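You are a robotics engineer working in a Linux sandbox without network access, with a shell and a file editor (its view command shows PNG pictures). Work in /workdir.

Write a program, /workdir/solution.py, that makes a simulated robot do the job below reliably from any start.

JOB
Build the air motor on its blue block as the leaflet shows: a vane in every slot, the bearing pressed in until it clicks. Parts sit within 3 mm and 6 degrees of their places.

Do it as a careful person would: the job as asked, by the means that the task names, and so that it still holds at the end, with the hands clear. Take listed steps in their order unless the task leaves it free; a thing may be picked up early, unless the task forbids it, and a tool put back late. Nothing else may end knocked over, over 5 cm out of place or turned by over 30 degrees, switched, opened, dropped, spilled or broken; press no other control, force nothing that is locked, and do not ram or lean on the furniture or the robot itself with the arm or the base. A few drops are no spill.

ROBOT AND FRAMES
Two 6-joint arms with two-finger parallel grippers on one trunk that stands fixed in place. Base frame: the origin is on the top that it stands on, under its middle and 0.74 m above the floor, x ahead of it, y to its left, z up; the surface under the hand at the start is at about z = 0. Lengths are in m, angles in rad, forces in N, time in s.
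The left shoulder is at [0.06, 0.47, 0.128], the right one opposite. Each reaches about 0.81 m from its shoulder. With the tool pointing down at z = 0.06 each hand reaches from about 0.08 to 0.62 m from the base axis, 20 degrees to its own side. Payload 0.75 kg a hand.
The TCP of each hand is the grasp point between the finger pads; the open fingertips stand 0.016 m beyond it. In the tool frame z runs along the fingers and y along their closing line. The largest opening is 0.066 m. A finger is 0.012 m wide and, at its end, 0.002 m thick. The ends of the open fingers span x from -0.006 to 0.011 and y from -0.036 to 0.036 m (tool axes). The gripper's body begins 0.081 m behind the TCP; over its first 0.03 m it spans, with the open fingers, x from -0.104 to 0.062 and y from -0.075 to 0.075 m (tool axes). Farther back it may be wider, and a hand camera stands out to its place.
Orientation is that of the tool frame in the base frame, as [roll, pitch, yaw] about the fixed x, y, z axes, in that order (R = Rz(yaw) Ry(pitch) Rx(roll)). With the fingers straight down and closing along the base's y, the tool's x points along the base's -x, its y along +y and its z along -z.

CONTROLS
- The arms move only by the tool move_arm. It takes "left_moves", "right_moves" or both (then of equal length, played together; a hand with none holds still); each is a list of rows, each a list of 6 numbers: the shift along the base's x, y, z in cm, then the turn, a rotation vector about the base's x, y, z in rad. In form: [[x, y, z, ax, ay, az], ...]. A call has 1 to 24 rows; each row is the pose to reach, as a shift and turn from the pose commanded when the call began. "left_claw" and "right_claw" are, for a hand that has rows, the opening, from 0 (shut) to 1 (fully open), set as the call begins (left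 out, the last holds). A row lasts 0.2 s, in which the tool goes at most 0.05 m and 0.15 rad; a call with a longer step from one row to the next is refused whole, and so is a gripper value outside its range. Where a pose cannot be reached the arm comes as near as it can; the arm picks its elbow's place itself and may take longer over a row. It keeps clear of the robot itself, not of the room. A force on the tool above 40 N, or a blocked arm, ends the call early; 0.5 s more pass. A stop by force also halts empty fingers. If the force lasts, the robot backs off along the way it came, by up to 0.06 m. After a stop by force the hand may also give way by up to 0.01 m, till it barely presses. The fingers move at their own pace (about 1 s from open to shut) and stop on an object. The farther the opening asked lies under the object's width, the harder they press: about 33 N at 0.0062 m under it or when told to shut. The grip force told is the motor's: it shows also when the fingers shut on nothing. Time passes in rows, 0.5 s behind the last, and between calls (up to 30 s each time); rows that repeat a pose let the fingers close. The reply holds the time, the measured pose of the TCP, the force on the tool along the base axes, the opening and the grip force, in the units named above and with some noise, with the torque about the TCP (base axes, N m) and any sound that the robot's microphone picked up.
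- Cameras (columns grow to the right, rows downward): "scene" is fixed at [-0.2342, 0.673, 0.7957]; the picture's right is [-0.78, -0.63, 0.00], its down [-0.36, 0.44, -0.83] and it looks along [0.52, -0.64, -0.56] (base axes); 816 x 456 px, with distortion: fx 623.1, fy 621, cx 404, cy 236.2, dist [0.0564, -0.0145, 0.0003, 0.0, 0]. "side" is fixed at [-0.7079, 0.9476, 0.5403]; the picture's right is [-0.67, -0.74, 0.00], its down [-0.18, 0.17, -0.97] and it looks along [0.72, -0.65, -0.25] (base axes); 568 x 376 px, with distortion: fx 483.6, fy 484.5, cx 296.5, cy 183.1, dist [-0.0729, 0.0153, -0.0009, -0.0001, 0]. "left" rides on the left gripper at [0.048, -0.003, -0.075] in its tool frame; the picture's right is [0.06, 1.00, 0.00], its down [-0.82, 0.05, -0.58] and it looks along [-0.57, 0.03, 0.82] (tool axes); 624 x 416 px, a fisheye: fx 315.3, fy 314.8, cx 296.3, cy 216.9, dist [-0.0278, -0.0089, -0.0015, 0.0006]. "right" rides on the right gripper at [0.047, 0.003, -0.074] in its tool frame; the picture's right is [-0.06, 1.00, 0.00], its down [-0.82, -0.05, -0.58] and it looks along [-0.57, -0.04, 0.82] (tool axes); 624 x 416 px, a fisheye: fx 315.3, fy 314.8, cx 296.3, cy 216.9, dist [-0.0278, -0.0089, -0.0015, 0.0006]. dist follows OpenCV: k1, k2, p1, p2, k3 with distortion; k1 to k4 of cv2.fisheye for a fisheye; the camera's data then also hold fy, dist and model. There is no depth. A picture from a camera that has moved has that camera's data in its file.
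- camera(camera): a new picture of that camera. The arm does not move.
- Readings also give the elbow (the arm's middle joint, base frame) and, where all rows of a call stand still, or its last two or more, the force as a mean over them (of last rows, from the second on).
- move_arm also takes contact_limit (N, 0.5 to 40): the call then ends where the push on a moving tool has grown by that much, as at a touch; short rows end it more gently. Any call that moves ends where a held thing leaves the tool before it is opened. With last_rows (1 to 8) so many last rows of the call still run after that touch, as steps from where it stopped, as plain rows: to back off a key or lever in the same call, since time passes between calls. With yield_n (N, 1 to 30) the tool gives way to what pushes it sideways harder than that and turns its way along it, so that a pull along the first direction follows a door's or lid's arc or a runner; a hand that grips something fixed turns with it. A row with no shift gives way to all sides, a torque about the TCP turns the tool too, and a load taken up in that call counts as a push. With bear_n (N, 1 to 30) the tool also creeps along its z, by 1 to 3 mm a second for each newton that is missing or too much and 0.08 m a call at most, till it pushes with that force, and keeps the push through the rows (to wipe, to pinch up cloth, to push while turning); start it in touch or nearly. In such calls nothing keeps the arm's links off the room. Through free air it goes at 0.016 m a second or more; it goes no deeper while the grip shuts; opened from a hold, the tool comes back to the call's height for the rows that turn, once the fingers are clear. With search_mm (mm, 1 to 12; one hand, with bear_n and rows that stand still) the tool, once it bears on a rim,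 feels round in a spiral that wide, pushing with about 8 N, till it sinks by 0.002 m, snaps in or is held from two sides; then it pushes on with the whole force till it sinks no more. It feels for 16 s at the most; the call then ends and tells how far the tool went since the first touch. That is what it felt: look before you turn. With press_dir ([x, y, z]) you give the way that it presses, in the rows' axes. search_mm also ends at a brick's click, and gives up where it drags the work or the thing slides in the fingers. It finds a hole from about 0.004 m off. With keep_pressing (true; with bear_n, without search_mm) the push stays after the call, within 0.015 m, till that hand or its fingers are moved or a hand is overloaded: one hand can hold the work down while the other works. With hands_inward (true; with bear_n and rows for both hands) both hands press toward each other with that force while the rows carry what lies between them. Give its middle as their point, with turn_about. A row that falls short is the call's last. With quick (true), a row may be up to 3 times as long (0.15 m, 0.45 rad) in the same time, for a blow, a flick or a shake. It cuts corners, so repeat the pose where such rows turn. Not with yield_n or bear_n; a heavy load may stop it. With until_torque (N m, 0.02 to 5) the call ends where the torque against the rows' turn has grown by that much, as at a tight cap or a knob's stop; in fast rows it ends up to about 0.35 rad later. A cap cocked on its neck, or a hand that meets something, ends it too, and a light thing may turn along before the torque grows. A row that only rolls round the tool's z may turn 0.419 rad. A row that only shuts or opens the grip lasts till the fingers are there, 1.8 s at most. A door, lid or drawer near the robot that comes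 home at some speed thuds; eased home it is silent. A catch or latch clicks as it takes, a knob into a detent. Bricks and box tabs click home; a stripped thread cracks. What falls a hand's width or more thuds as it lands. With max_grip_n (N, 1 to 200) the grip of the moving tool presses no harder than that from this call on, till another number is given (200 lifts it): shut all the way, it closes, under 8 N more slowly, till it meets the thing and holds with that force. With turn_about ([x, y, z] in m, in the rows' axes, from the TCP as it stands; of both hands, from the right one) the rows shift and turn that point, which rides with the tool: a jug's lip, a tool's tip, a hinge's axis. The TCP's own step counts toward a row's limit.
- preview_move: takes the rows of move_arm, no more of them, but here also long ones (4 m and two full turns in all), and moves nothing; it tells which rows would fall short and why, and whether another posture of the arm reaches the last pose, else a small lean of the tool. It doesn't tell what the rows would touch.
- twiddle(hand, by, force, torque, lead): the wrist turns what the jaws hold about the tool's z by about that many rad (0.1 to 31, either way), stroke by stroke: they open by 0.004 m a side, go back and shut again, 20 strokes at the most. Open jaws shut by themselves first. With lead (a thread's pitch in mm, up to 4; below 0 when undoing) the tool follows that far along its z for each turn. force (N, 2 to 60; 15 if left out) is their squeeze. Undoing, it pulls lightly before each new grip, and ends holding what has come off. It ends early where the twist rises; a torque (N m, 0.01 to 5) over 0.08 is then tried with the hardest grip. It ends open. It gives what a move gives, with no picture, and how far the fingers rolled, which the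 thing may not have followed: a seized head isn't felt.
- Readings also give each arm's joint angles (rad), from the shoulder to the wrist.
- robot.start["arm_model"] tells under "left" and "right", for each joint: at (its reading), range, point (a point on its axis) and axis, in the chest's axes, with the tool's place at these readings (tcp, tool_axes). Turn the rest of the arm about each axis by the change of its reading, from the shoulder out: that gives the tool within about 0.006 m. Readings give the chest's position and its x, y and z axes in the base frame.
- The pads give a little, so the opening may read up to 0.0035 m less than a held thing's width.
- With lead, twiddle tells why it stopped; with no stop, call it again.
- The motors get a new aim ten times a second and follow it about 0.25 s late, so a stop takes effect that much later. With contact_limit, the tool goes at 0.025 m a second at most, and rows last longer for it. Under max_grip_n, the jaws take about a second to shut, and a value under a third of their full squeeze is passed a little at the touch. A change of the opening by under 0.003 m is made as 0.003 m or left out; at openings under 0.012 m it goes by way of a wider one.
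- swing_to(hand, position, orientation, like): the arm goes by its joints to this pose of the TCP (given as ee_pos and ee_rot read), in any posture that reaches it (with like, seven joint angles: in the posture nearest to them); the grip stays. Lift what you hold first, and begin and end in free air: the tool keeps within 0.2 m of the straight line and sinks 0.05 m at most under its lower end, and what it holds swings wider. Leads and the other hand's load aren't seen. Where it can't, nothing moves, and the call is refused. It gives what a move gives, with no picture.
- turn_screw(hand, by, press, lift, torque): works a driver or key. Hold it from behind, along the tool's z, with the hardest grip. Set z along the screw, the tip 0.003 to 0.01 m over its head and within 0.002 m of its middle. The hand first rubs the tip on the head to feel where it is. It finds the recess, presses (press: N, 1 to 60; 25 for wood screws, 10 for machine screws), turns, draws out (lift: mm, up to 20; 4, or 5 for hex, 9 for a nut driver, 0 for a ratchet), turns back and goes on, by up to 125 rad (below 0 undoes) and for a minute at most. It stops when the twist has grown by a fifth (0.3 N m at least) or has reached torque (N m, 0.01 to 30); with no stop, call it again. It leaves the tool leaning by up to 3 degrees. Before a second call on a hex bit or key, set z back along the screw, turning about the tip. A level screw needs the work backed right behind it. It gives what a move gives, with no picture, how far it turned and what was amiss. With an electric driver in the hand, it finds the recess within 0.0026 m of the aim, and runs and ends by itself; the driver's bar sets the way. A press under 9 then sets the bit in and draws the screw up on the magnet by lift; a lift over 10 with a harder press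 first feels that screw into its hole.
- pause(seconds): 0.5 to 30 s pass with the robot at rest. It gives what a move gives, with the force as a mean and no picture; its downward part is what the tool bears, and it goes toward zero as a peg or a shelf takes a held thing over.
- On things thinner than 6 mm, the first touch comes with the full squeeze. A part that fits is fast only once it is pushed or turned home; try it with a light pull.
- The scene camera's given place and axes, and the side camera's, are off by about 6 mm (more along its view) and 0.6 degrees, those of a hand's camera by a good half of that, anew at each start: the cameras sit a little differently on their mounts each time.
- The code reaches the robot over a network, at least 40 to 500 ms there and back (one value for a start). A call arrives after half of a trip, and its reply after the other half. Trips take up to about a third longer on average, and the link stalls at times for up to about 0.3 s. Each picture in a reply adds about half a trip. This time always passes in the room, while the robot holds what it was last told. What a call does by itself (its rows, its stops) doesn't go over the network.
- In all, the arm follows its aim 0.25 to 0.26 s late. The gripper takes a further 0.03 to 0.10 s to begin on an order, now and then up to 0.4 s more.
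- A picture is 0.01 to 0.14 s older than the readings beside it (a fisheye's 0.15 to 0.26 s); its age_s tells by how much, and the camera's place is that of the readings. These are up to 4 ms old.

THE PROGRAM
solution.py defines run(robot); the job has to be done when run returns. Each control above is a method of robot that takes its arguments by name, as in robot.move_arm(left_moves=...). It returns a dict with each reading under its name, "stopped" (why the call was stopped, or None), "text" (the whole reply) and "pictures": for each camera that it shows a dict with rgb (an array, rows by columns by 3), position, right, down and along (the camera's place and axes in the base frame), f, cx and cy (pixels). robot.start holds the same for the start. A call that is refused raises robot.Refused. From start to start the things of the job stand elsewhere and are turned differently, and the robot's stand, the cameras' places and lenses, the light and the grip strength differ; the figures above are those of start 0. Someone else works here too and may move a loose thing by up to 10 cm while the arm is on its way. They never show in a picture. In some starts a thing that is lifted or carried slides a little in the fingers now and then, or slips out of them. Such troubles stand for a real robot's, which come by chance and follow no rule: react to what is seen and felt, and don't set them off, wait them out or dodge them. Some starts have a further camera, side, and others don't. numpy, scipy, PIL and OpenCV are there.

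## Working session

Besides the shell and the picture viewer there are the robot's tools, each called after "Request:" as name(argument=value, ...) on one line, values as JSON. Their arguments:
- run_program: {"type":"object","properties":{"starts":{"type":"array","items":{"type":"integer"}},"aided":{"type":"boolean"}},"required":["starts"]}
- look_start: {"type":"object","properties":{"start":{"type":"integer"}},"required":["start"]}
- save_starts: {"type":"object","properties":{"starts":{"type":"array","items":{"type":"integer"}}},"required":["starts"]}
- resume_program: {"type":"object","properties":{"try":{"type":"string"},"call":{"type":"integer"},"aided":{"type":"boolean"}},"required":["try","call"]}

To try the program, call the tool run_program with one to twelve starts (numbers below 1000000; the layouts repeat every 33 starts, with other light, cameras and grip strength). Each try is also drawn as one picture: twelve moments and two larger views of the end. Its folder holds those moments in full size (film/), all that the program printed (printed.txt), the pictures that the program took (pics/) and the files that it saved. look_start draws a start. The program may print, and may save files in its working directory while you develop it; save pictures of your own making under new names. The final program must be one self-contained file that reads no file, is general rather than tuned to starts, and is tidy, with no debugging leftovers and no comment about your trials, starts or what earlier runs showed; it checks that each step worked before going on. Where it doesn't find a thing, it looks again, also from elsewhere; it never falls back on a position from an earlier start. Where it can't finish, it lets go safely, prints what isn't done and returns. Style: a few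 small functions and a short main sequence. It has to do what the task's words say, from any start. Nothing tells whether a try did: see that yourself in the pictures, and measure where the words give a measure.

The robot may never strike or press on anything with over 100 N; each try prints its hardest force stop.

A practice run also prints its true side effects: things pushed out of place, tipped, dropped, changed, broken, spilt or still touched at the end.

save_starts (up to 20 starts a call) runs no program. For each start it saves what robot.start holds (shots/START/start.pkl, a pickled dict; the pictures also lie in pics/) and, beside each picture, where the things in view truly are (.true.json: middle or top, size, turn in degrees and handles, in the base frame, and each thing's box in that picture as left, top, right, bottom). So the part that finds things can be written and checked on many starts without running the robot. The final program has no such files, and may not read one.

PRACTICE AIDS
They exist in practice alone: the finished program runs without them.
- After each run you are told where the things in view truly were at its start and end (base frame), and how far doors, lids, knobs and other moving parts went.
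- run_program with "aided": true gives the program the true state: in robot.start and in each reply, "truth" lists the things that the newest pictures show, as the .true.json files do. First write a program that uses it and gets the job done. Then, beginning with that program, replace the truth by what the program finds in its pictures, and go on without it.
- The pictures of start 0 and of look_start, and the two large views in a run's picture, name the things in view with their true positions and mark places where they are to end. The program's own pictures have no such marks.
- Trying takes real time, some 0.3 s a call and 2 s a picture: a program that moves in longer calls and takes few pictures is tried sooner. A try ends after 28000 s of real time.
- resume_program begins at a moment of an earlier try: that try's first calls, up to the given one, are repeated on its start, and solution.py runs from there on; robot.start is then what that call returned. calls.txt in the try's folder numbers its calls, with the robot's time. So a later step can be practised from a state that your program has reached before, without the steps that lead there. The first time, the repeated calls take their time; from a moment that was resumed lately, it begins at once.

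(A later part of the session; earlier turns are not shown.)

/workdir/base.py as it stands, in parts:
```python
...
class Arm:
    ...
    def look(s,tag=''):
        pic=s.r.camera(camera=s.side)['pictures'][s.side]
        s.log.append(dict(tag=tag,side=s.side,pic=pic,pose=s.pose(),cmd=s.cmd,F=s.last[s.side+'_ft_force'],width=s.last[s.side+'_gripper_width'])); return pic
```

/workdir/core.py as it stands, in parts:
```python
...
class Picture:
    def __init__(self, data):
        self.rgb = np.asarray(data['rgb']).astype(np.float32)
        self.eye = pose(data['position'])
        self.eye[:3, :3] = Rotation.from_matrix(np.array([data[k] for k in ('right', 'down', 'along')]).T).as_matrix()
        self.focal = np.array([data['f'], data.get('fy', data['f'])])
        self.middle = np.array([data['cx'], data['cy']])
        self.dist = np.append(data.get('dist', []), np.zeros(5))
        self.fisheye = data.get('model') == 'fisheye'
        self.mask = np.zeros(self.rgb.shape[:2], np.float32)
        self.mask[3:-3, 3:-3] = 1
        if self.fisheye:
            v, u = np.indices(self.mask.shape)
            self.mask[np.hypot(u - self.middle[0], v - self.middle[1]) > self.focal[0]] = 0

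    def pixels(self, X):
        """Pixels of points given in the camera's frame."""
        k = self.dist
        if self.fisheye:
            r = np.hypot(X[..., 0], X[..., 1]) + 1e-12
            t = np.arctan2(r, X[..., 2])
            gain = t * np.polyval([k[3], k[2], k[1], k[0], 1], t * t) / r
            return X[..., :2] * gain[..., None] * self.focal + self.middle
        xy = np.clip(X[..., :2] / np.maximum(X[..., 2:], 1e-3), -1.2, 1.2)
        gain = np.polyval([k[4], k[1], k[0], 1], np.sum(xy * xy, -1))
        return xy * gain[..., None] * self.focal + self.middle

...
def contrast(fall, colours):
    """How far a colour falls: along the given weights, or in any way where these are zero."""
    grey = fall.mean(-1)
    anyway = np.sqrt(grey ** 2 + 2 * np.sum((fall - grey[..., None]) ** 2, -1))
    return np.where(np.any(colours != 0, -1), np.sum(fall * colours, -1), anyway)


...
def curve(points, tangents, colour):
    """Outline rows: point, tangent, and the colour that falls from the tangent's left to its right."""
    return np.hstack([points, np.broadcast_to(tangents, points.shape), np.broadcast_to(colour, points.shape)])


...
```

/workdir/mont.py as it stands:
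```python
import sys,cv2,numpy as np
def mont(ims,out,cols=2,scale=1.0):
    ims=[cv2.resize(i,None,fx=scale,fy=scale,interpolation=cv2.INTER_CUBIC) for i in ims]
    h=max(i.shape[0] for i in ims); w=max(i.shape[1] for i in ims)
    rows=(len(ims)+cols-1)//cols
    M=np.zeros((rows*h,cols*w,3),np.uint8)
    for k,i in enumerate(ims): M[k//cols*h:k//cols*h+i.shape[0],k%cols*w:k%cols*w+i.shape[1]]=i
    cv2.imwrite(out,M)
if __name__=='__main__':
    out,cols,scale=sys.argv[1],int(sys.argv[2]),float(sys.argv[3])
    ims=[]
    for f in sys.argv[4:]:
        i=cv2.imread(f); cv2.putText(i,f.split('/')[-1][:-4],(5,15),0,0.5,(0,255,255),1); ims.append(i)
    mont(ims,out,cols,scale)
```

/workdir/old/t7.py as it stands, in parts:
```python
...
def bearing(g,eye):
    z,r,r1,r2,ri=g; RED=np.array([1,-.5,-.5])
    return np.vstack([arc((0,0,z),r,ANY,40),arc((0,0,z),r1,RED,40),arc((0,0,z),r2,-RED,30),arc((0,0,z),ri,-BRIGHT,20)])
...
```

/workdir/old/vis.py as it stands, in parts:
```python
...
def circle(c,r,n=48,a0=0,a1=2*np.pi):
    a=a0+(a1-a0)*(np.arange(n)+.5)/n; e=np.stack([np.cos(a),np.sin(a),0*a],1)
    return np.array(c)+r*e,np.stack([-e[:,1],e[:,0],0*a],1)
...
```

```bash
cd /workdir; cat > src/a_geometry.py <<'E'
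"""Builds the air motor on its blue block: cylinder and pin, rotor, six vanes, front plate, bearing."""
import cv2
import numpy as np
from scipy.linalg import block_diag
from scipy.spatial.transform import Rotation

MM = 1e-3
TURN = 2 * np.pi


class Trouble(Exception):
    """A step could not be finished."""


# ---------------------------------------------------------------- poses

def pose(shift=(0, 0, 0), turn=(0, 0, 0)):
    """Homogeneous matrix from a shift and a rotation vector."""
    T = np.eye(4)
    T[:3, :3] = cv2.Rodrigues(np.array(turn, float))[0]
    T[:3, 3] = shift
    return T


def flat(x, y, yaw, z=0.0):
    return pose((x, y, z), (0, 0, yaw))


def up(height):
    return pose((0, 0, height))


def spin(yaw):
    return pose(turn=(0, 0, yaw))


def inverse(T):
    U = np.eye(4)
    U[:3, :3] = T[:3, :3].T
    U[:3, 3] = -T[:3, 3] @ T[:3, :3]
    return U


def apply(T, points):
    return np.asarray(points, float) @ T[:3, :3].T + T[:3, 3]


def turn_of(T):
    return Rotation.from_matrix(T[:3, :3]).as_rotvec()


def yaw_of(T):
    return np.arctan2(T[1, 0] - T[0, 1], T[0, 0] + T[1, 1])


def tilt_of(T):
    return np.arccos(np.clip(T[2, 2], -1, 1))


def bearing_of(vector):
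    return np.arctan2(vector[1], vector[0])


def wrap(angle, period=TURN):
    return (angle + period / 2) % period - period / 2


def pointing_down(yaw, lean=0.0):
    """Tool orientation whose camera looks towards yaw; the fingers lean that way by lean."""
    return spin(yaw) @ pose(turn=(0, np.pi - lean, 0))


# ---------------------------------------------------------------- arm geometry

UPPER_ARM, FOREARM, HAND = np.array([0.06, 0, 0.3]), 0.3, 0.2
LOWEST = np.array([-3.0, -1.75, 0.25, -2.9, 0.2, -2.95])
HIGHEST = np.array([3.0, 1.19, 3.0, 2.9, 2.14, 2.95])


def tool_at(shoulder, q):
    """TCP pose for the six joint angles."""
    upper = pose(shoulder, (0, 0, q[0])) @ pose(turn=(0, q[1], 0))
    wrist = upper @ pose(UPPER_ARM, (0, q[2], 0)) @ pose((0, 0, FOREARM), (0, 0, q[3])) @ pose(turn=(0, q[4], 0))
    return wrist @ pose((0, 0, HAND), (0, 0, q[5]))


def joints_for(shoulder, T):
    """Joint angles (elbow up) for a TCP pose; NaN where it is out of reach."""
    w = T[:3, 3] - HAND * T[:3, 2] - shoulder
    d, upper = np.linalg.norm(w), np.linalg.norm(UPPER_ARM)
    if not 0.02 < d < upper + FOREARM:
        return np.full(6, np.nan)
    waist, slope = bearing_of(w), np.arctan2(np.hypot(w[0], w[1]), w[2])
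    lift = slope - np.arccos((upper ** 2 + d * d - FOREARM ** 2) / (2 * upper * d)) - np.arctan2(*UPPER_ARM[::2])
    fore = slope + np.arccos((FOREARM ** 2 + d * d - upper ** 2) / (2 * FOREARM * d))
    M = (spin(waist) @ pose(turn=(0, fore, 0))).T @ T
    return np.array([waist, lift, fore - lift, bearing_of(M[:, 2]), tilt_of(M), np.arctan2(M[2, 1], -M[2, 0])])


E
cat > src/b_pictures.py <<'E'
# ---------------------------------------------------------------- pictures

class Picture:
    def __init__(self, data):
        self.rgb = np.asarray(data['rgb']).astype(np.float32)
        self.eye = pose(data['position'])
        self.eye[:3, :3] = Rotation.from_matrix(np.array([data[k] for k in ('right', 'down', 'along')]).T).as_matrix()
        self.focal = np.array([data['f'], data.get('fy', data['f'])])
        self.middle = np.array([data['cx'], data['cy']])
        self.dist = np.append(data.get('dist', []), np.zeros(5))
        self.fisheye = data.get('model') == 'fisheye'
        self.mask = np.zeros(self.rgb.shape[:2], np.float32)
        self.mask[3:-3, 3:-3] = 1
        if self.fisheye:
            v, u = np.indices(self.mask.shape)
            self.mask[np.hypot(u - self.middle[0], v - self.middle[1]) > self.focal[0]] = 0

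    def pixels(self, X):
        """Pixels of points given in the camera's frame."""
        k = self.dist
        if self.fisheye:
            r = np.hypot(X[..., 0], X[..., 1]) + 1e-12
            t = np.minimum(np.arctan2(r, X[..., 2]), 1.4)
            gain = t * np.polyval([k[3], k[2], k[1], k[0], 1], t * t) / r
            return X[..., :2] * gain[..., None] * self.focal + self.middle
        xy = np.clip(X[..., :2] / np.maximum(X[..., 2:], 1e-3), -1.2, 1.2)
        gain = np.polyval([k[4], k[1], k[0], 1], np.sum(xy * xy, -1))
        return xy * gain[..., None] * self.focal + self.middle

    def sample(self, image, uv):
        uv = uv.astype(np.float32)
        return cv2.remap(image, uv[..., 0], uv[..., 1], cv2.INTER_LINEAR, borderMode=cv2.BORDER_CONSTANT)

    def cover(self, X):
        """Masks the picture from a finger's outline down to the lower edge."""
        uv = self.pixels(X)
        polygon = np.vstack([uv, [uv[-1, 0], 999], [uv[0, 0], 999]]).round().astype(np.int32)
        cv2.fillPoly(self.mask, [polygon], 0)
        cv2.polylines(self.mask, [polygon], False, 0, 5)

    def edges(self, outline, reach):
        """The strongest fitting edge within reach pixels across each point of an outline in the camera's frame."""
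        uv = self.pixels(outline[:, :3])
        along = self.pixels(outline[:, :3] + 1e-4 * outline[:, 3:6]) - uv
        along /= np.linalg.norm(along, axis=-1, keepdims=True) + 1e-12
        normal = along[:, ::-1] * [-1, 1]
        steps = np.arange(-reach - 2.5, reach + 2.51, 0.5)
        grid = uv[:, None] + steps[:, None] * normal[:, None]
        profile = sum(self.sample(self.rgb, grid + k * along[:, None]) for k in (-1, 0, 1)) / 3
        kernel = np.arange(-2, 2.1, 0.5)
        kernel = -kernel * np.exp(-kernel ** 2)
        fall = np.lib.stride_tricks.sliding_window_view(profile, 9, axis=1) @ (2 * kernel / np.abs(kernel).sum())
        free = self.sample(self.mask, grid[:, 4:-4]) > 0.99
        strength, steps = contrast(fall, outline[:, None, 6:]), steps[4:-4]
        a, b, c = strength[:, :-2], strength[:, 1:-1], strength[:, 2:]
        peaks = np.sqrt(np.maximum(b - 3, 0)) * (b >= a) * (b > c) * free[:, 1:-1]
        best = np.arange(len(uv)), np.argmax(peaks * np.exp(-0.5 * (steps[1:-1] / reach) ** 2), 1)
        a, b, c = a[best], b[best], c[best]
        offset = steps[best[1] + 1] + 0.25 * np.clip((a - c) / np.minimum(a - 2 * b + c, -1e-6), -1, 1)
        return uv + offset[:, None] * normal, normal, free[:, len(steps) // 2], peaks[best] > 0


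def contrast(fall, colours):
    """How far a colour falls: along the given weights, or in any way where these are zero."""
    grey = fall.mean(-1)
    anyway = np.sqrt(grey ** 2 + 2 * np.sum((fall - grey[..., None]) ** 2, -1))
    return np.where(np.any(colours != 0, -1), np.sum(fall * colours, -1), anyway)


def hidden(points, eye, drum):
    """Which points an upright drum (radius, low, high in mm) hides from the eye."""
    radius, low, high = (np.array(drum) + [-0.4, 0.4, -0.4]) * MM
    ray = eye - points
    first, last = np.clip(np.sort((np.array([[low], [high]]) - points[:, 2]) / (ray[:, 2] + 1e-12), 0), 0, 1)
    nearest = np.clip(-np.sum(points[:, :2] * ray[:, :2], 1) / (np.sum(ray[:, :2] ** 2, 1) + 1e-12), first, last)
    return (first < last) & (np.linalg.norm(points[:, :2] + nearest[:, None] * ray[:, :2], axis=1) < radius)


def visible_outlines(things, frames):
    """Each thing's outline in its own frame, without what the things hide of it."""
    outlines = []
    for thing, frame in zip(things, frames):
        outline = thing.outline(inverse(frame)[:3, 3] / MM)
        for other, back in zip(things, map(inverse, frames)):
            for drum in other.drums:
                outline = outline[~hidden(apply(back @ frame, outline[:, :3]), back[:3, 3], drum)]
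        outlines.append(outline)
    return outlines


def adjust(picture, things, frames, cov, reaches):
    """Fits x, with prior covariance cov, so that the things' outlines at frames(x) lie on the picture's edges.

    Returns x, its covariance, and for each thing how many outline points are in view and how many fit.
    """
    root, z = np.linalg.cholesky(cov), np.zeros(len(cov))
    for reach in reaches:
        outlines = visible_outlines(things, frames(root @ z))
        found, normal, seen, ok = picture.edges(np.vstack(list(map(placed, frames(root @ z), outlines))), reach)

        def misses(y):
            points = np.vstack([apply(T, outline[:, :3]) for T, outline in zip(frames(root @ y), outlines)])
            return np.sum((picture.pixels(points) - found) * normal, 1)

        before = misses(z)
        J = np.stack([(misses(z + d) - before) / 1e-3 for d in 1e-3 * np.eye(len(z))], 1)
        step = np.zeros(len(z))
        for scale in reach / np.array([2, 3, 4, 5, 5]):
            weight = (seen & ok) / (1 + ((before + J @ step) / scale) ** 2) ** 2 / scale ** 2
            H = (J.T * weight) @ J + np.eye(len(z))
            step = -np.linalg.solve(H, (J.T * weight) @ before + z)
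        z = z + step
    fits = seen & ok & (np.abs(misses(z)) < 0.9)
    ends = np.cumsum([len(outline) for outline in outlines])[:-1]
    counts = [(a.sum(), b.sum()) for a, b in zip(np.split(seen, ends), np.split(fits, ends))]
    return root @ z, root @ np.linalg.inv(H) @ root.T, counts


E
cat > src/c_outlines.py <<'E'
# ---------------------------------------------------------------- outlines (sizes in mm)

ANY, BRIGHT = np.zeros(3), np.ones(3) / 3
BLUE, RED, BRASS, BROWN = np.array([[-1, 0, 1], [1, -0.5, -0.5], [0.5, 0, -1], [1, -1.4, 0]])
STEEL = np.array([0, 0, 1.0])


def curve(points, tangents, colour):
    """Outline rows: point, tangent, and the colour that falls from the tangent's left to its right."""
    return np.hstack([points * MM, np.broadcast_to(tangents, points.shape), np.broadcast_to(colour, points.shape)])


def arc(middle, radius, colour, n, start=0.0, end=TURN):
    a = start + (end - start) * (np.arange(n) + 0.5) / n
    out = np.stack([np.cos(a), np.sin(a), 0 * a], 1)
    return curve(np.array(middle) + radius * out, np.cross([0, 0, 1], out), colour)


def line(a, b, colour, n):
    a, b = np.array(a, float), np.array(b, float)
    return curve(a + (b - a) * (np.arange(n)[:, None] + 0.5) / n, (b - a) / np.linalg.norm(b - a), colour)


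def oblong(x, y, z, colour, spacing):
    corners = np.array([(x, -y, z), (x, y, z), (-x, y, z), (-x, -y, z), (x, -y, z)])
    return np.vstack([line(a, b, colour, max(1, int(np.linalg.norm(b - a) / spacing)))
                      for a, b in zip(corners, corners[1:])])


def flanks(eye, radius, low, high, colour, n, foot=0):
    """The two lines where an eye sees the side of an upright round bar end, and foot points of its lower rim."""
    half = np.arccos(min(radius / (np.hypot(eye[0], eye[1]) + 1e-9), 1))
    ends = bearing_of(eye) + np.array([-half, half])
    (x0, x1), (y0, y1) = radius * np.cos(ends), radius * np.sin(ends)
    rows = np.vstack([line((x1, y1, low), (x1, y1, high), colour, n), line((x0, y0, high), (x0, y0, low), colour, n),
                      arc((0, 0, low), radius, colour, foot, *ends)])
    return rows if half > 0.3 else rows[:0]


def box_rim(eye, half, colour, spacing):
    """The rim of a box that stands on the origin, as an eye sees it."""
    half, middle = np.array(half), np.array([0, 0, half[2]])
    faces = np.vstack([np.eye(3), -np.eye(3)])
    facing = faces @ (eye - middle) > np.tile(half, 2)
    rows = []
    for front in faces[facing]:
        for back in faces[~facing]:
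            along, centre = np.cross(front, back) * half, middle + (front + back) * half
            if along.any():
                rows.append(line(centre - along, centre + along, colour, int(2 * np.abs(along).max() / spacing) + 1))
    return np.vstack(rows)


def placed(T, outline):
    return np.hstack([apply(T, outline[:, :3]), outline[:, 3:6] @ T[:3, :3].T, outline[:, 6:]])


def block_outline(eye):
    return np.vstack([oblong(60, 55, 34, BLUE, 5), arc((0, 0, 31.55), 28.66, [1, 0, 0], 50),
                      arc((0, 0, 31.55), 6.3, -BRIGHT, 16), arc((0, 24.7, 31.55), 2.17, -BRIGHT, 10)])


def cylinder_outline(eye):
    return np.vstack([arc((0, 0, 45), 29, ANY, 50), arc((0, -2.95, 45), 23.5, ANY, 40),
                      arc((0, 24.7, 45), 2.22, -BRIGHT, 12), flanks(eye, 29, 0, 45, ANY, 8, 16)])


def rotor_outline(eye):
    sector = np.vstack([line((8.7, 2.2, 56), (18.4, 2.2, 56), BRIGHT, 4), line((18.4, -2.2, 56), (8.7, -2.2, 56), BRIGHT, 4),
                        arc((0, 0, 56), 19.35, STEEL, 5, 0.2, TURN / 6 - 0.2)])
    return np.vstack([placed(spin(k * TURN / 6), sector) for k in range(6)]
                     + [arc((0, 0, 83), 4.9, ANY, 14), flanks(eye, 6, 59, 80, ANY, 6)])


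def plate_outline(eye):
    return np.vstack([arc((0, 0, 12), 28.75, STEEL, 50), arc((0, 0, 12), 14.9, -BRIGHT, 30),
                      arc((0, 24.75, 12), 2.45, -BRIGHT, 12)])


def bearing_outline(eye):
    return np.vstack([arc((0, 0, 8), 11.5, RED, 36), arc((0, 0, 8), 8.23, -RED, 26), arc((0, 0, 8), 6.42, ANY, 16)])


def pin_outline(eye):
    ends = [arc((0, 0, z), 1.6, BRASS, 4, a - 1, a + 1) for z, a in ((0.2, bearing_of(eye)), (68, bearing_of(-eye)))]
    return np.vstack([flanks(eye, 2, 1, 67, BRASS, 24)] + ends)


def vane_outline(eye):
    return box_rim(eye, (5.5, 1.5, 22), BROWN, 1.6)


def pin_stand_outline(eye):
    return np.vstack([oblong(65, 32, 19, -BLUE, 5), arc((-30, 0, 19), 6.4, -BRIGHT, 16)])


def vane_holder_outline(eye):
    return oblong(112, 23, 18, -BLUE, 5)


def finger_edges(opening, sign):
    """Corners along one finger's silhouette in the hand camera, in the tool frame."""
    corners = np.array([(-31.9, 8.5, -69.4), (-16.64, 4.21, -27.05), (-1.36, -0.08, 15.27), (8.56, 0.33, 16.43),
                        (14.77, 15.39, -15.99), (21, 30.5, -48.4)])
    return (corners + [0, opening / MM / 2, 0]) * [1, sign, 1]


def fingers_outline(opening):
    return np.vstack([line(*finger_edges(opening, sign)[k:k + 2], sign * BRIGHT, n)
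                      for sign in (1, -1) for k, n in ((1, 16), (2, 6), (3, 16))])


class Thing:
    """Something seen by its outline. Its pose counts from its parent: the table (None), a hand or another thing."""

    def __init__(self, name, outline, drums=(), parent=None, at=np.eye(4)):
        self.name, self.outline, self.drums = name, outline, drums
        self.put(parent, at, np.zeros(6))

    def put(self, parent, at, spread):
        self.parent, self.at, self.cov = parent, at, np.diag(np.square(spread) + 1e-12)
        self.seen = self.fitting = 0

    def doubt(self, spread):
        self.cov = self.cov + np.diag(np.square(spread))

    def shifted(self, x):
        """Held things slide and turn about the fingertips, others about their own origin."""
        change = pose(x[:3], x[3:])
        return TIPS @ change @ inverse(TIPS) @ self.at if isinstance(self.parent, Arm) else self.at @ change

    @property
    def pose(self):
        return self.at if self.parent is None else self.parent.pose @ self.at

    @property
    def found(self):
        return self.fitting >= max(12, 0.5 * self.seen)


TIPS = pose((0.0036, 0, 0.012))


E
cat > src/d_arm.py <<'E'
# ---------------------------------------------------------------- the arms

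WIDE, NEAR, FINE = (30, 20, 12, 8, 4, 2.5, 2.5), (10, 6, 4, 2.5, 2.5), (5, 3, 2.5)
OPEN = 0.066


class Arm:
    """One arm with its camera. It learns how the true hand differs from the readings and from the commands."""

    def __init__(self, robot, side):
        self.robot, self.side, self.reply = robot, side, robot.start
        self.shoulder = np.add(robot.start['chest position'], robot.start['arm_model'][side]['point'][1])
        self.command = self.reading
        self.mount = inverse(self.reading) @ Picture(robot.start['pictures'][side]).eye
        self.errors, self.slack = np.zeros(14), np.zeros(6)
        self.lag = np.array([-3, -16, 5, 2, 0, -3]) * 1e-3
        self.home = self.joints

    @property
    def reading(self):
        T = pose(self.reply[self.side + '_ee_pos'])
        T[:3, :3] = Rotation.from_euler('xyz', self.reply[self.side + '_ee_rot']).as_matrix()
        return T

    @property
    def joints(self):
        return joints_for(self.shoulder, self.reading)

    @property
    def opening(self):
        return self.reply[self.side + '_gripper_width']

    @property
    def pose(self):
        return self.hand_at(self.joints + self.slack, self.errors)

    def hand_at(self, q, errors):
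        """True hand pose for joint readings; errors are six joint offsets, two sags and the camera's seat."""
        sag = [0, errors[6] * np.sin(q[1] + 0.2), errors[7] * np.sin(q[1] + q[2]), 0, 0, 0]
        return tool_at(self.shoulder, q + errors[:6] + sag)

    def readings_for(self, T):
        q = joints_for(self.shoulder, T)
        return q - self.errors[:6] - [0, self.errors[6] * np.sin(q[1] + 0.2), self.errors[7] * np.sin(q[1] + q[2]), 0, 0, 0]

    def eye_at(self, hand, errors):
        return hand @ self.mount @ pose(errors[8:11], errors[11:14])

    # seeing

    def picture(self, fingers_hidden=True):
        picture = Picture(self.robot.camera(camera=self.side)['pictures'][self.side])
        picture.eye = self.eye_at(self.pose, self.errors)
        for sign in (1, -1) if fingers_hidden else ():
            corners = finger_edges(self.opening, sign)
            rim = np.vstack([line(a, b, ANY, 8) for a, b in zip(corners, corners[1:])])[:, :3]
            picture.cover(apply(inverse(picture.eye) @ self.pose, rim))
        return picture

    def frames(self, things, errors, slack, shifts):
        """The things in the camera's frame, for a guess at all that is unknown."""
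        world = {self: self.hand_at(self.joints + slack, errors)}
        for thing, shift in zip(things, np.reshape(shifts, (-1, 6))):
            base = np.eye(4) if thing.parent is None else world[thing.parent] if thing.parent in world else thing.parent.pose
            world[thing] = base @ thing.shifted(shift)
        camera = inverse(self.eye_at(world[self], errors))
        return [camera @ world[thing] for thing in things]

    def look(self, *things, reaches=FINE, picture=None):
        """Measures the things (parents first) and the hand's own slack in one picture."""
        cov = block_diag(np.eye(6) * 0.002 ** 2, *[thing.cov for thing in things])
        x, cov, counts = adjust(picture or self.picture(), things,
                                lambda x: self.frames(things, self.errors, self.slack + x[:6], x[6:]), cov, reaches)
        self.slack = self.slack + x[:6]
        for k, thing in enumerate(things):
            own = slice(6 + 6 * k, 12 + 6 * k)
            thing.seen, thing.fitting = counts[k]
            if thing.found:
                thing.at, thing.cov = thing.shifted(x[own]), cov[own, own]
        return all(thing.found for thing in things)

    # moving

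    def send(self, poses, **options):
        """Plays poses as rows; after a stop the command is taken up again from the readings."""
        rows = [[*(100 * (T[:3, 3] - self.command[:3, 3])), *turn_of(T @ inverse(self.command))] for T in poses]
        self.reply = self.robot.move_arm(**{self.side + '_moves': np.array(rows).tolist()}, **options)
        self.command = poses[-1]
        if self.reply['stopped'] or 'bear_n' in options:
            self.command = tool_at(self.shoulder, self.joints - self.lag)
        return not self.reply['stopped']

    def follow(self, waypoints, **options):
        """Goes through joint readings, in as many rows as the limits on a row ask for."""
        poses, q = [], joints_for(self.shoulder, self.command)
        for goal in np.clip(np.array(waypoints) - self.lag, LOWEST - 0.04, HIGHEST + 0.04):
            if np.isnan(goal).any():
                raise Trouble('a place is out of reach')
            n = 1 + int(max(np.abs(goal - q) @ [0.75, 0.75, 0.5, 0.2, 0.2, 0] / 0.045, np.abs(goal - q).sum() / 0.14))
            poses += [tool_at(self.shoulder, q + (goal - q) * k / n) for k in range(1, n + 1)]
            q = goal
        return all(self.send(poses[k:k + 24], **options) for k in range(0, len(poses), 24))

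    def grip(self, opening):
        self.send([self.command] * 2, **{self.side + '_claw': float(np.clip(opening / OPEN, 0, 1))})

    def above(self, q, height):
        """The same posture, raised from the shoulder till the TCP is at least that high."""
        for _ in range(3):
            tcp = self.hand_at(q, self.errors)[:3, 3]
            q = q - [0, max(height - tcp[2], 0) / max(np.linalg.norm(tcp - self.shoulder), 0.2), 0, 0, 0, 0]
        return q

    def way_down(self, T, height):
        """Joint readings that end at T with every joint last turning its usual way, so that friction repeats."""
        aside = np.array([0.014, 0, 0, 0.016, 0, 0.02])
        way = [self.readings_for(up(height * share) @ T) for share in (1, 1, 1, 0.9, 0.6, 0.3, 0)]
        return np.array(way) - np.outer([0, 1, 0.4, 0, 0, 0, 0], aside)

    def travel(self, T, height):
        """Goes over everything, at the given height, and comes down to T."""
        way = self.way_down(T, 0.025)
        over = [self.above(q, height) for q in np.linspace(self.joints, way[0], 5)]
        self.slack = np.zeros(6)
        if not self.follow([*over, *way]):
            raise Trouble('the arm met something on its way')
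        self.learn(T)

    def approach(self, T):
        self.follow(self.way_down(T, 0.02))

    def learn(self, T):
        """Takes what is left between the hand and T as the joints' lag."""
        self.lag = self.lag + self.joints + self.slack - self.readings_for(T)

    def straight(self, T, step=0.004, **options):
        """Moves in a straight line from where the hand is aimed to T."""
        start = self.hand_at(joints_for(self.shoulder, self.command) + self.lag, self.errors)
        shift, turn = T[:3, 3] - start[:3, 3], turn_of(inverse(start) @ T)
        n = 1 + int(max(np.linalg.norm(shift) / step, np.linalg.norm(turn) / (8 * step)))
        return self.follow([self.readings_for(pose(shift * s) @ start @ pose(turn=turn * s))
                            for s in np.arange(1, n + 1) / n], **options)


E
cat > build.sh <<'E'
#!/bin/bash
# build.sh [dev files...]: concatenates src/ (+ dev files) into solution.py
cd /workdir; cat src/*.py "$@" > solution.py; python -c "import ast;ast.parse(open('solution.py').read())"
E
chmod +x build.sh
```

```text
(no output)
```

```bash
cd /workdir; cat > src/f_steps.py <<'E'
# ---------------------------------------------------------------- handling

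HIGH = 0.2
LYING = np.array([1, 1, 0.1, 1, 1, 20]) * MM
SLIDING = np.array([1.5, 0.3, 1.5, 10, 30, 10]) * MM


def reachable(arm, T):
    q = arm.readings_for(T)
    return bool(np.all((q > LOWEST + 0.08) & (q < HIGHEST - 0.05)))


def view_of(arm, point, distance, yaw=0.0, lean=0.0):
    """A hand pose that looks at a point from a distance, leaning outwards as far as reach asks."""
    outward = bearing_of(point - arm.shoulder)
    for more in np.arange(0, 1.1, 0.1):
        T = pose(point) @ spin(outward) @ pose(turn=(0, -more, 0)) @ pointing_down(yaw, lean) @ up(-distance)
        if reachable(arm, T) and reachable(arm, up(0.025) @ T):
            return T
    raise Trouble('a place cannot be viewed')


def calibrate(arm, block):
    """Learns the arm's joint offsets and its camera's seat from several views of the block and of the fingers."""
    fingers = Thing('fingers', lambda eye: fingers_outline(arm.opening), parent=arm)
    cov = block_diag(np.diag(np.array([20, 4, 15, 30, 30, 60, 2, 8, 3, 3, 6, 6, 6, 6]) ** 2 * 1e-6), block.cov)
    for distance, yaw, lean in ((0.15, 0, 0), (0.13, 0, 0.1), (0.11, 0.8, 0), (0.11, -0.8, 0), (0.11, 0, 0.45),
                                (0.09, 0.4, -0.2), (0.08, -0.4, 0.2)):
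        arm.travel(view_of(arm, apply(block.pose, [0, 0, 0.034]), distance, yaw, lean), 0.14)
        x, after, counts = adjust(
            arm.picture(False), [block, fingers],
            lambda x: arm.frames([block, fingers], arm.errors + x[:14], x[20:], np.append(x[14:20], np.zeros(6))),
            block_diag(cov, np.eye(6) * 0.0012 ** 2), WIDE)
        print('calibrate', counts, np.round((arm.errors + x[:14]) * 1e3, 1))
        if counts[0][1] > 0.6 * counts[0][0]:
            arm.errors, block.at, cov = arm.errors + x[:14], block.shifted(x[14:20]), after[:20, :20]
    block.put(None, block.at, 0.3 * LYING)


def miss(now, wanted):
    """Sideways and upward distance, tilt and turn between two poses of a thing."""
    d = inverse(wanted) @ now
    return np.array([*d[:3, 3], tilt_of(d), yaw_of(d)])


def settle(arm, things, wanted, good, tries=8):
    """Looks and comes down anew till the hand is at wanted() well enough."""
    for k in range(tries):
        if not arm.look(*things, reaches=NEAR):
            raise Trouble('lost sight')
        if good():
            return
        aimed = arm.aim
        arm.learn(aimed)
        arm.aim = wanted()
        arm.approach(arm.aim)


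def pick(arm, part, grip, clear, lift, opening, holder=()):
    arm.grip(opening)
    arm.aim = up(clear + 0.02) @ part.pose @ grip
    arm.travel(arm.aim, HIGH)

    def good():
        m = miss(arm.pose @ TIPS, up(clear) @ part.pose @ grip @ TIPS)
        print(' pick', part.name, np.round(m * 1e3, 1), part.seen, part.fitting)
        return np.abs(m[:2]).max() < 0.001 and abs(m[2]) < 0.003 and m[3] < 0.02 and abs(m[4]) < 0.02
    settle(arm, [*holder, part], lambda: up(clear) @ part.pose @ grip, good)
    arm.learn(arm.aim)
    arm.straight(part.pose @ grip)
    arm.grip(0)
    print(' width', arm.opening, arm.reply[arm.side + '_grip_force'])
    before = inverse(arm.pose) @ part.pose
    part.put(arm, before, SLIDING)
    arm.straight(up(lift) @ arm.pose, 0.008)
    arm.look(part, reaches=NEAR)
    print(' held', part.seen, part.fitting, np.round((part.at[:3, 3] - before[:3, 3]) * 1e3, 1), np.round(turn_of(part.at @ inverse(before)) * 1e3), np.round(np.sqrt(np.diag(part.cov)) * 1e3, 2))


def enter(arm, part, seat, around, depth, tolerance):
    """Brings the part's foot over the mouth of its seat, and in by depth."""
    gap = 0.003
    arm.aim = up(gap + 0.008) @ seat() @ inverse(part.at)
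    arm.travel(arm.aim, HIGH)

    def good():
        m = miss(part.pose, seat())
        print(' over', part.name, np.round(m * 1e3, 2), [(t.seen, t.fitting) for t in around + [part]], np.round(np.sqrt(np.diag(part.cov)) * 1e3, 2))
        part.doubt(0.1 * SLIDING)
        return np.all(np.abs(m[:2]) < tolerance[:2]) and 0.001 < m[2] < 0.005 and m[3] < 0.015 and abs(m[4]) < tolerance[2]
    for attempt in range(3):
        settle(arm, around + [part], lambda: up(gap) @ seat() @ inverse(part.at), good)
        arm.straight(up(-miss(part.pose, seat())[2] - depth) @ arm.aim, 0.002)
        part.doubt(0.5 * SLIDING)
        arm.look(*around, part, reaches=NEAR)
        m = miss(part.pose, seat())
        print(' in', part.name, np.round(m * 1e3, 2), arm.reply[arm.side + '_ft_force'])
        if m[2] < -0.0015:
            return
        arm.approach(arm.aim)


E
cat > dev_hooks.py <<'E'
# ---- dev hooks
import pickle, os, base64, zlib
np.set_printoptions(precision=2, suppress=True, linewidth=200)
_adjust = adjust
DEV = dict(n=0, calls=0)
def adjust(picture, things, frames, cov, reaches):
    x, P, counts = _adjust(picture, things, frames, cov, reaches)
    im = cv2.resize(picture.rgb[..., ::-1].astype(np.uint8), None, fx=2, fy=2, interpolation=cv2.INTER_CUBIC)
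    o = np.vstack(list(map(placed, frames(x), visible_outlines(things, frames(x)))))
    found, normal, seen, ok = picture.edges(o, 2.5)
    uv = picture.pixels(o[:, :3]); good = ok & (np.abs(np.sum((uv - found) * normal, 1)) < .9)
    for u, s, g in zip(uv, seen, good):
        if s: cv2.circle(im, tuple(int(v) for v in np.round((u + .5) * 2 - .5)), 1, (0, 255, 0) if g else (0, 0, 255), -1)
    DEV['n'] += 1
    cv2.putText(im, '%d c%d' % (DEV['n'], DEV['calls']), (330, 20), 0, .6, (0, 255, 255), 1)
    cv2.imwrite('ov%03d.jpg' % DEV['n'], im, [cv2.IMWRITE_JPEG_QUALITY, 92])
    print('[%d c%d]' % (DEV['n'], DEV['calls']), end='')
    return x, P, counts
class Counting:
    def __init__(s, robot): s.r = robot; s.start = robot.start; s.Refused = robot.Refused
    def __getattr__(s, name):
        f = getattr(s.r, name)
        def call(*a, **k):
            DEV['calls'] += 1
            out = f(*a, **k)
            if out.get('stopped'): print('STOPPED', out['stopped'])
            if 'truth' in out: DEV['truth'] = out['truth']
            for l in out.get('text', '').split('\n'):
                if any(w in l.lower() for w in ('click', 'thud', 'sound', 'crack', 'heard')): print('SOUND', l[:200])
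            return out
        return call
    def __reduce__(s): return (int, ())
def truth(robot, name):
    return [t for t in robot.start['truth'] if t['name'] == name]
def true_flat(t, z=0): return flat(t['centre'][0], t['centre'][1], np.radians(t['yaw']), z)
def checkpoint(tag, state):
    pickle.dump(plain(state), open('state_%s.pkl' % tag, 'wb')); print('CHECKPOINT', tag, 'call', DEV['calls'])
def plain(state):
    objs = list(state.values()); out = {}
    for k, o in state.items():
        d = {a: v for a, v in vars(o).items() if isinstance(v, (np.ndarray, int, float, str, np.integer))}
        d['parent'] = next((n for n, p in state.items() if p is getattr(o, 'parent', None)), None)
        out[k] = d
    return out
def restore(state, blob):
    for k, d in pickle.loads(zlib.decompress(base64.b64decode(blob))).items():
        if k not in state: continue
        p = d.pop('parent'); vars(state[k]).update(d)
        if isinstance(state[k], Thing): state[k].parent = state.get(p)
E
cat > dev_run1.py <<'E'
def choose(arm, part, height, seat_poses, yaws=None, hover=0.03):
    best = None
    for yaw in (np.arange(0, TURN, TURN / 24) if yaws is None else yaws):
        grip = up(height) @ pointing_down(yaw) @ inverse(TIPS)
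        for k, S in enumerate(seat_poses):
            Ts = [part.pose @ grip, S @ grip]
            if all(reachable(arm, T) and reachable(arm, up(hover) @ T) for T in Ts):
                cost = sum(arm.readings_for(T)[5] ** 2 for T in Ts)
                if best is None or cost < best[0]: best = cost, grip, k
    return best[1:]
def run(robot):
    robot = Counting(robot)
    arm = Arm(robot, 'right')
    block = Thing('block', block_outline); block.put(None, true_flat(truth(robot, 'motor bench block')[0]), LYING * [3, 3, 1, 1, 1, 1])
    cyl = Thing('cylinder', cylinder_outline, [(29, 0, 45)]); cyl.put(None, true_flat(truth(robot, 'motor cylinder')[0]), 3 * LYING)
    calibrate(arm, block)
    state = dict(right=arm, block=block, cyl=cyl)
    checkpoint('cal', state)
    seat = lambda: block.pose @ up(0.034)
    grip, _ = choose(arm, cyl, 0.03, [seat()])
    pick(arm, cyl, grip, 0.025, 0.03, OPEN)
    checkpoint('held', state)
    enter(arm, cyl, seat, [block], 0.004, np.array([.0005, .0005, .012]))
    arm.grip(OPEN)
    cyl.put(block, up(0.03155), LYING)
    arm.straight(up(0.05) @ arm.pose, 0.008)
    arm.look(block, cyl, reaches=NEAR)
    print('placed', miss(cyl.at, up(0.03155)) * 1e3)
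    checkpoint('cyl', state)
E
./build.sh dev_hooks.py dev_run1.py
```

```text
(no output)
```

Request:
run_program(starts=[0], aided=true)

```text
start 0: the program crashed; ended at 76 s after 35 calls; force stops 0; side effects: motor cylinder is still touched; picture: runs/011_start0/film.png
truly, at the start (base frame, m): motor bench block middle [0.304, -0.149, 0.017], turned 176.0 degrees; motor cylinder middle [0.36, -0.007, 0.023], turned 37.0 degrees; dowel pin middle [0.164, 0.082, 0.039], turned -120.0 degrees; motor rotor middle [0.117, -0.018, 0.042], turned -88.0 degrees; rotor vane middle [0.266, -0.291, 0.028], turned 23.0 degrees; rotor vane middle [0.279, -0.324, 0.028], turned 23.0 degrees; rotor vane middle [0.293, -0.357, 0.028], turned 23.0 degrees; rotor vane middle [0.307, -0.391, 0.028], turned 23.0 degrees; rotor vane middle [0.321, -0.424, 0.028], turned 23.0 degrees; rotor vane middle [0.335, -0.457, 0.028], turned 23.0 degrees; front end plate middle [0.127, -0.32, 0.006], turned 47.0 degrees; ball bearing middle [0.512, -0.399, 0.004], turned 157.0 degrees; vane holder middle [0.3, -0.374, 0.009], turned -67.0 degrees; fuse stand middle [0.275, 0.74, 0.007], turned 0.0 degrees; air motor leaflet middle [0.565, -0.068, 0.133], turned -88.0 degrees
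truly, at the end (base frame, m): motor bench block middle [0.304, -0.149, 0.017], turned 176.0 degrees; motor cylinder middle [0.304, -0.149, 0.057], turned 176.0 degrees; dowel pin middle [0.164, 0.082, 0.039], turned -120.0 degrees; motor rotor middle [0.117, -0.018, 0.042], turned -88.0 degrees; rotor vane middle [0.266, -0.291, 0.028], turned 23.0 degrees; rotor vane middle [0.279, -0.324, 0.028], turned 23.0 degrees; rotor vane middle [0.293, -0.357, 0.028], turned 23.0 degrees; rotor vane middle [0.307, -0.391, 0.028], turned 23.0 degrees; rotor vane middle [0.321, -0.424, 0.028], turned 23.0 degrees; rotor vane middle [0.335, -0.457, 0.028], turned 23.0 degrees; front end plate middle [0.127, -0.32, 0.006], turned 47.0 degrees; ball bearing middle [0.512, -0.399, 0.004], turned 157.0 degrees; vane holder middle [0.3, -0.374, 0.009], turned -67.0 degrees; air motor leaflet middle [0.565, -0.068, 0.133], turned -88.0 degrees; rotor holder middle [0.183, 0.115, 0.01], turned -120.0 degrees; fuse stand middle [0.275, 0.74, 0.007], turned 0.0 degrees
3)), (np.int64(76), np.int64(76))] [ 11.1  -0.4  -4.7 -28.3   2.1 -42.4  -0.   -1.3   2.8  -1.4  -8.9   1.8  -1.5  -0.8]
[2 c4]calibrate [(np.int64(165), np.int64(165)), (np.int64(76), np.int64(74))] [ 12.5  -0.4  -1.8 -30.6   2.6 -43.9  -0.3  -1.4   2.8  -1.4  -8.9   1.8  -1.7  -0.8]
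[3 c6]calibrate [(np.int64(168), np.int64(168)), (np.int64(76), np.int64(76))] [ 12.9  -0.8  -2.3 -30.9   3.3 -41.9  -0.4  -1.4   2.8  -1.3  -8.9   2.2  -1.8  -0.9]
[4 c8]calibrate [(np.int64(168), np.int64(168)), (np.int64(76), np.int64(69))] [ 12.7  -0.7  -2.2 -31.1   2.3 -42.1  -0.4  -1.4   2.8  -1.3  -8.9   2.3  -1.6  -0.8]
[5 c11]calibrate [(np.int64(166), np.int64(145)), (np.int64(76), np.int64(76))] [ 10.9   0.3  -4.8 -30.4   1.5 -54.4   0.4  -0.8   2.8  -1.3  -8.9   2.5  -1.7  -0.9]
[6 c14]calibrate [(np.int64(168), np.int64(162)), (np.int64(76), np.int64(76))] [ 10.7   0.3  -4.8 -30.4   1.5 -54.4   0.5  -0.7   2.8  -1.3  -8.9   2.5  -1.8  -0.9]
[7 c16]calibrate [(np.int64(160), np.int64(154)), (np.int64(76), np.int64(63))] [ 11.    0.2  -4.6 -30.5   1.  -54.2   0.4  -0.5   2.8  -1.3  -8.9   2.6  -1.6  -0.8]
CHECKPOINT cal call 16
[8 c20] pick cylinder [ -1.2  -1.1 -14.6  11.2  -3.9] 134 108
[9 c22] pick cylinder [ 2.6  1.4 -2.  10.6  3.1] 134 109
[10 c24] pick cylinder [ 0.3 -0.4 -0.6  2.9 -5.7] 134 109
 width 0.0576 32.9
[11 c28] held 116 94 [-0.4  0.5 -0.9] [ 5. -7. -2.] [0.04 0.04 0.08 2.39 1.5  2.96]
CHECKPOINT held call 28
[12 c31] over cylinder [ 0.19 -1.37 16.02 19.16 -4.29] [(np.int64(71), np.int64(71)), (np.int64(117), np.int64(87))] [0.03 0.03 0.06 1.73 1.1  2.24]
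[13 c33] over cylinder [-0.53  2.29 -0.32 24.69 10.18] [(np.int64(54), np.int64(54)), (np.int64(116), np.int64(82))] [0.05 0.03 0.08 1.54 1.67 2.14]
[14 c35]Traceback (most recent call last):
  File "<frozen runpy>", line 203, in _run_module_as_main
  File "<frozen runpy>", line 88, in _run_code
  File "solution.py", line 678, in run
    enter(arm, cyl, seat, [block], 0.004, np.array([.0005, .0005, .012]))
    ~~~~~^^^^^^^^^^^^^^^^^^^^^^^^^^^^^^^^^^^^^^^^^^^^^^^^^^^^^^^^^^^^^^^^
  File "solution.py", line 596, in enter
    settle(arm, around + [part], lambda: up(gap) @ seat() @ inverse(part.at), good)
    ~~~~~~^^^^^^^^^^^^^^^^^^^^^^^^^^^^^^^^^^^^^^^^^^^^^^^^^^^^^^^^^^^^^^^^^^^^^^^^^
  File "solution.py", line 554, in settle
    raise Trouble('lost sight')
<run_path>.Trouble: lost sight
```

```bash
cd /workdir; cat > ov.py <<'E'
import sys,cv2,glob
from mont import mont
run=sorted(glob.glob('runs/'+sys.argv[1]+'*'))[-1]; cols=int(sys.argv[2]); sc=float(sys.argv[3])
x0,y0,x1,y1=(300,0,900,620) if not sys.argv[4].startswith('c') else map(int,sys.argv.pop(4)[1:].split(','))
ims=[]
for n in sys.argv[4:]:
    im=cv2.imread(f'{run}/ov{int(n):03d}.jpg')[y0:y1,x0:x1].copy(); cv2.putText(im,n,(5,im.shape[0]-8),0,.8,(0,255,255),2); ims.append(im)
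mont(ims,'v/a.png',cols,sc)
E
python ov.py 011 3 0.75 c200,0,1000,700 5 10 11 12 13 14
```

```text
(no output)
```

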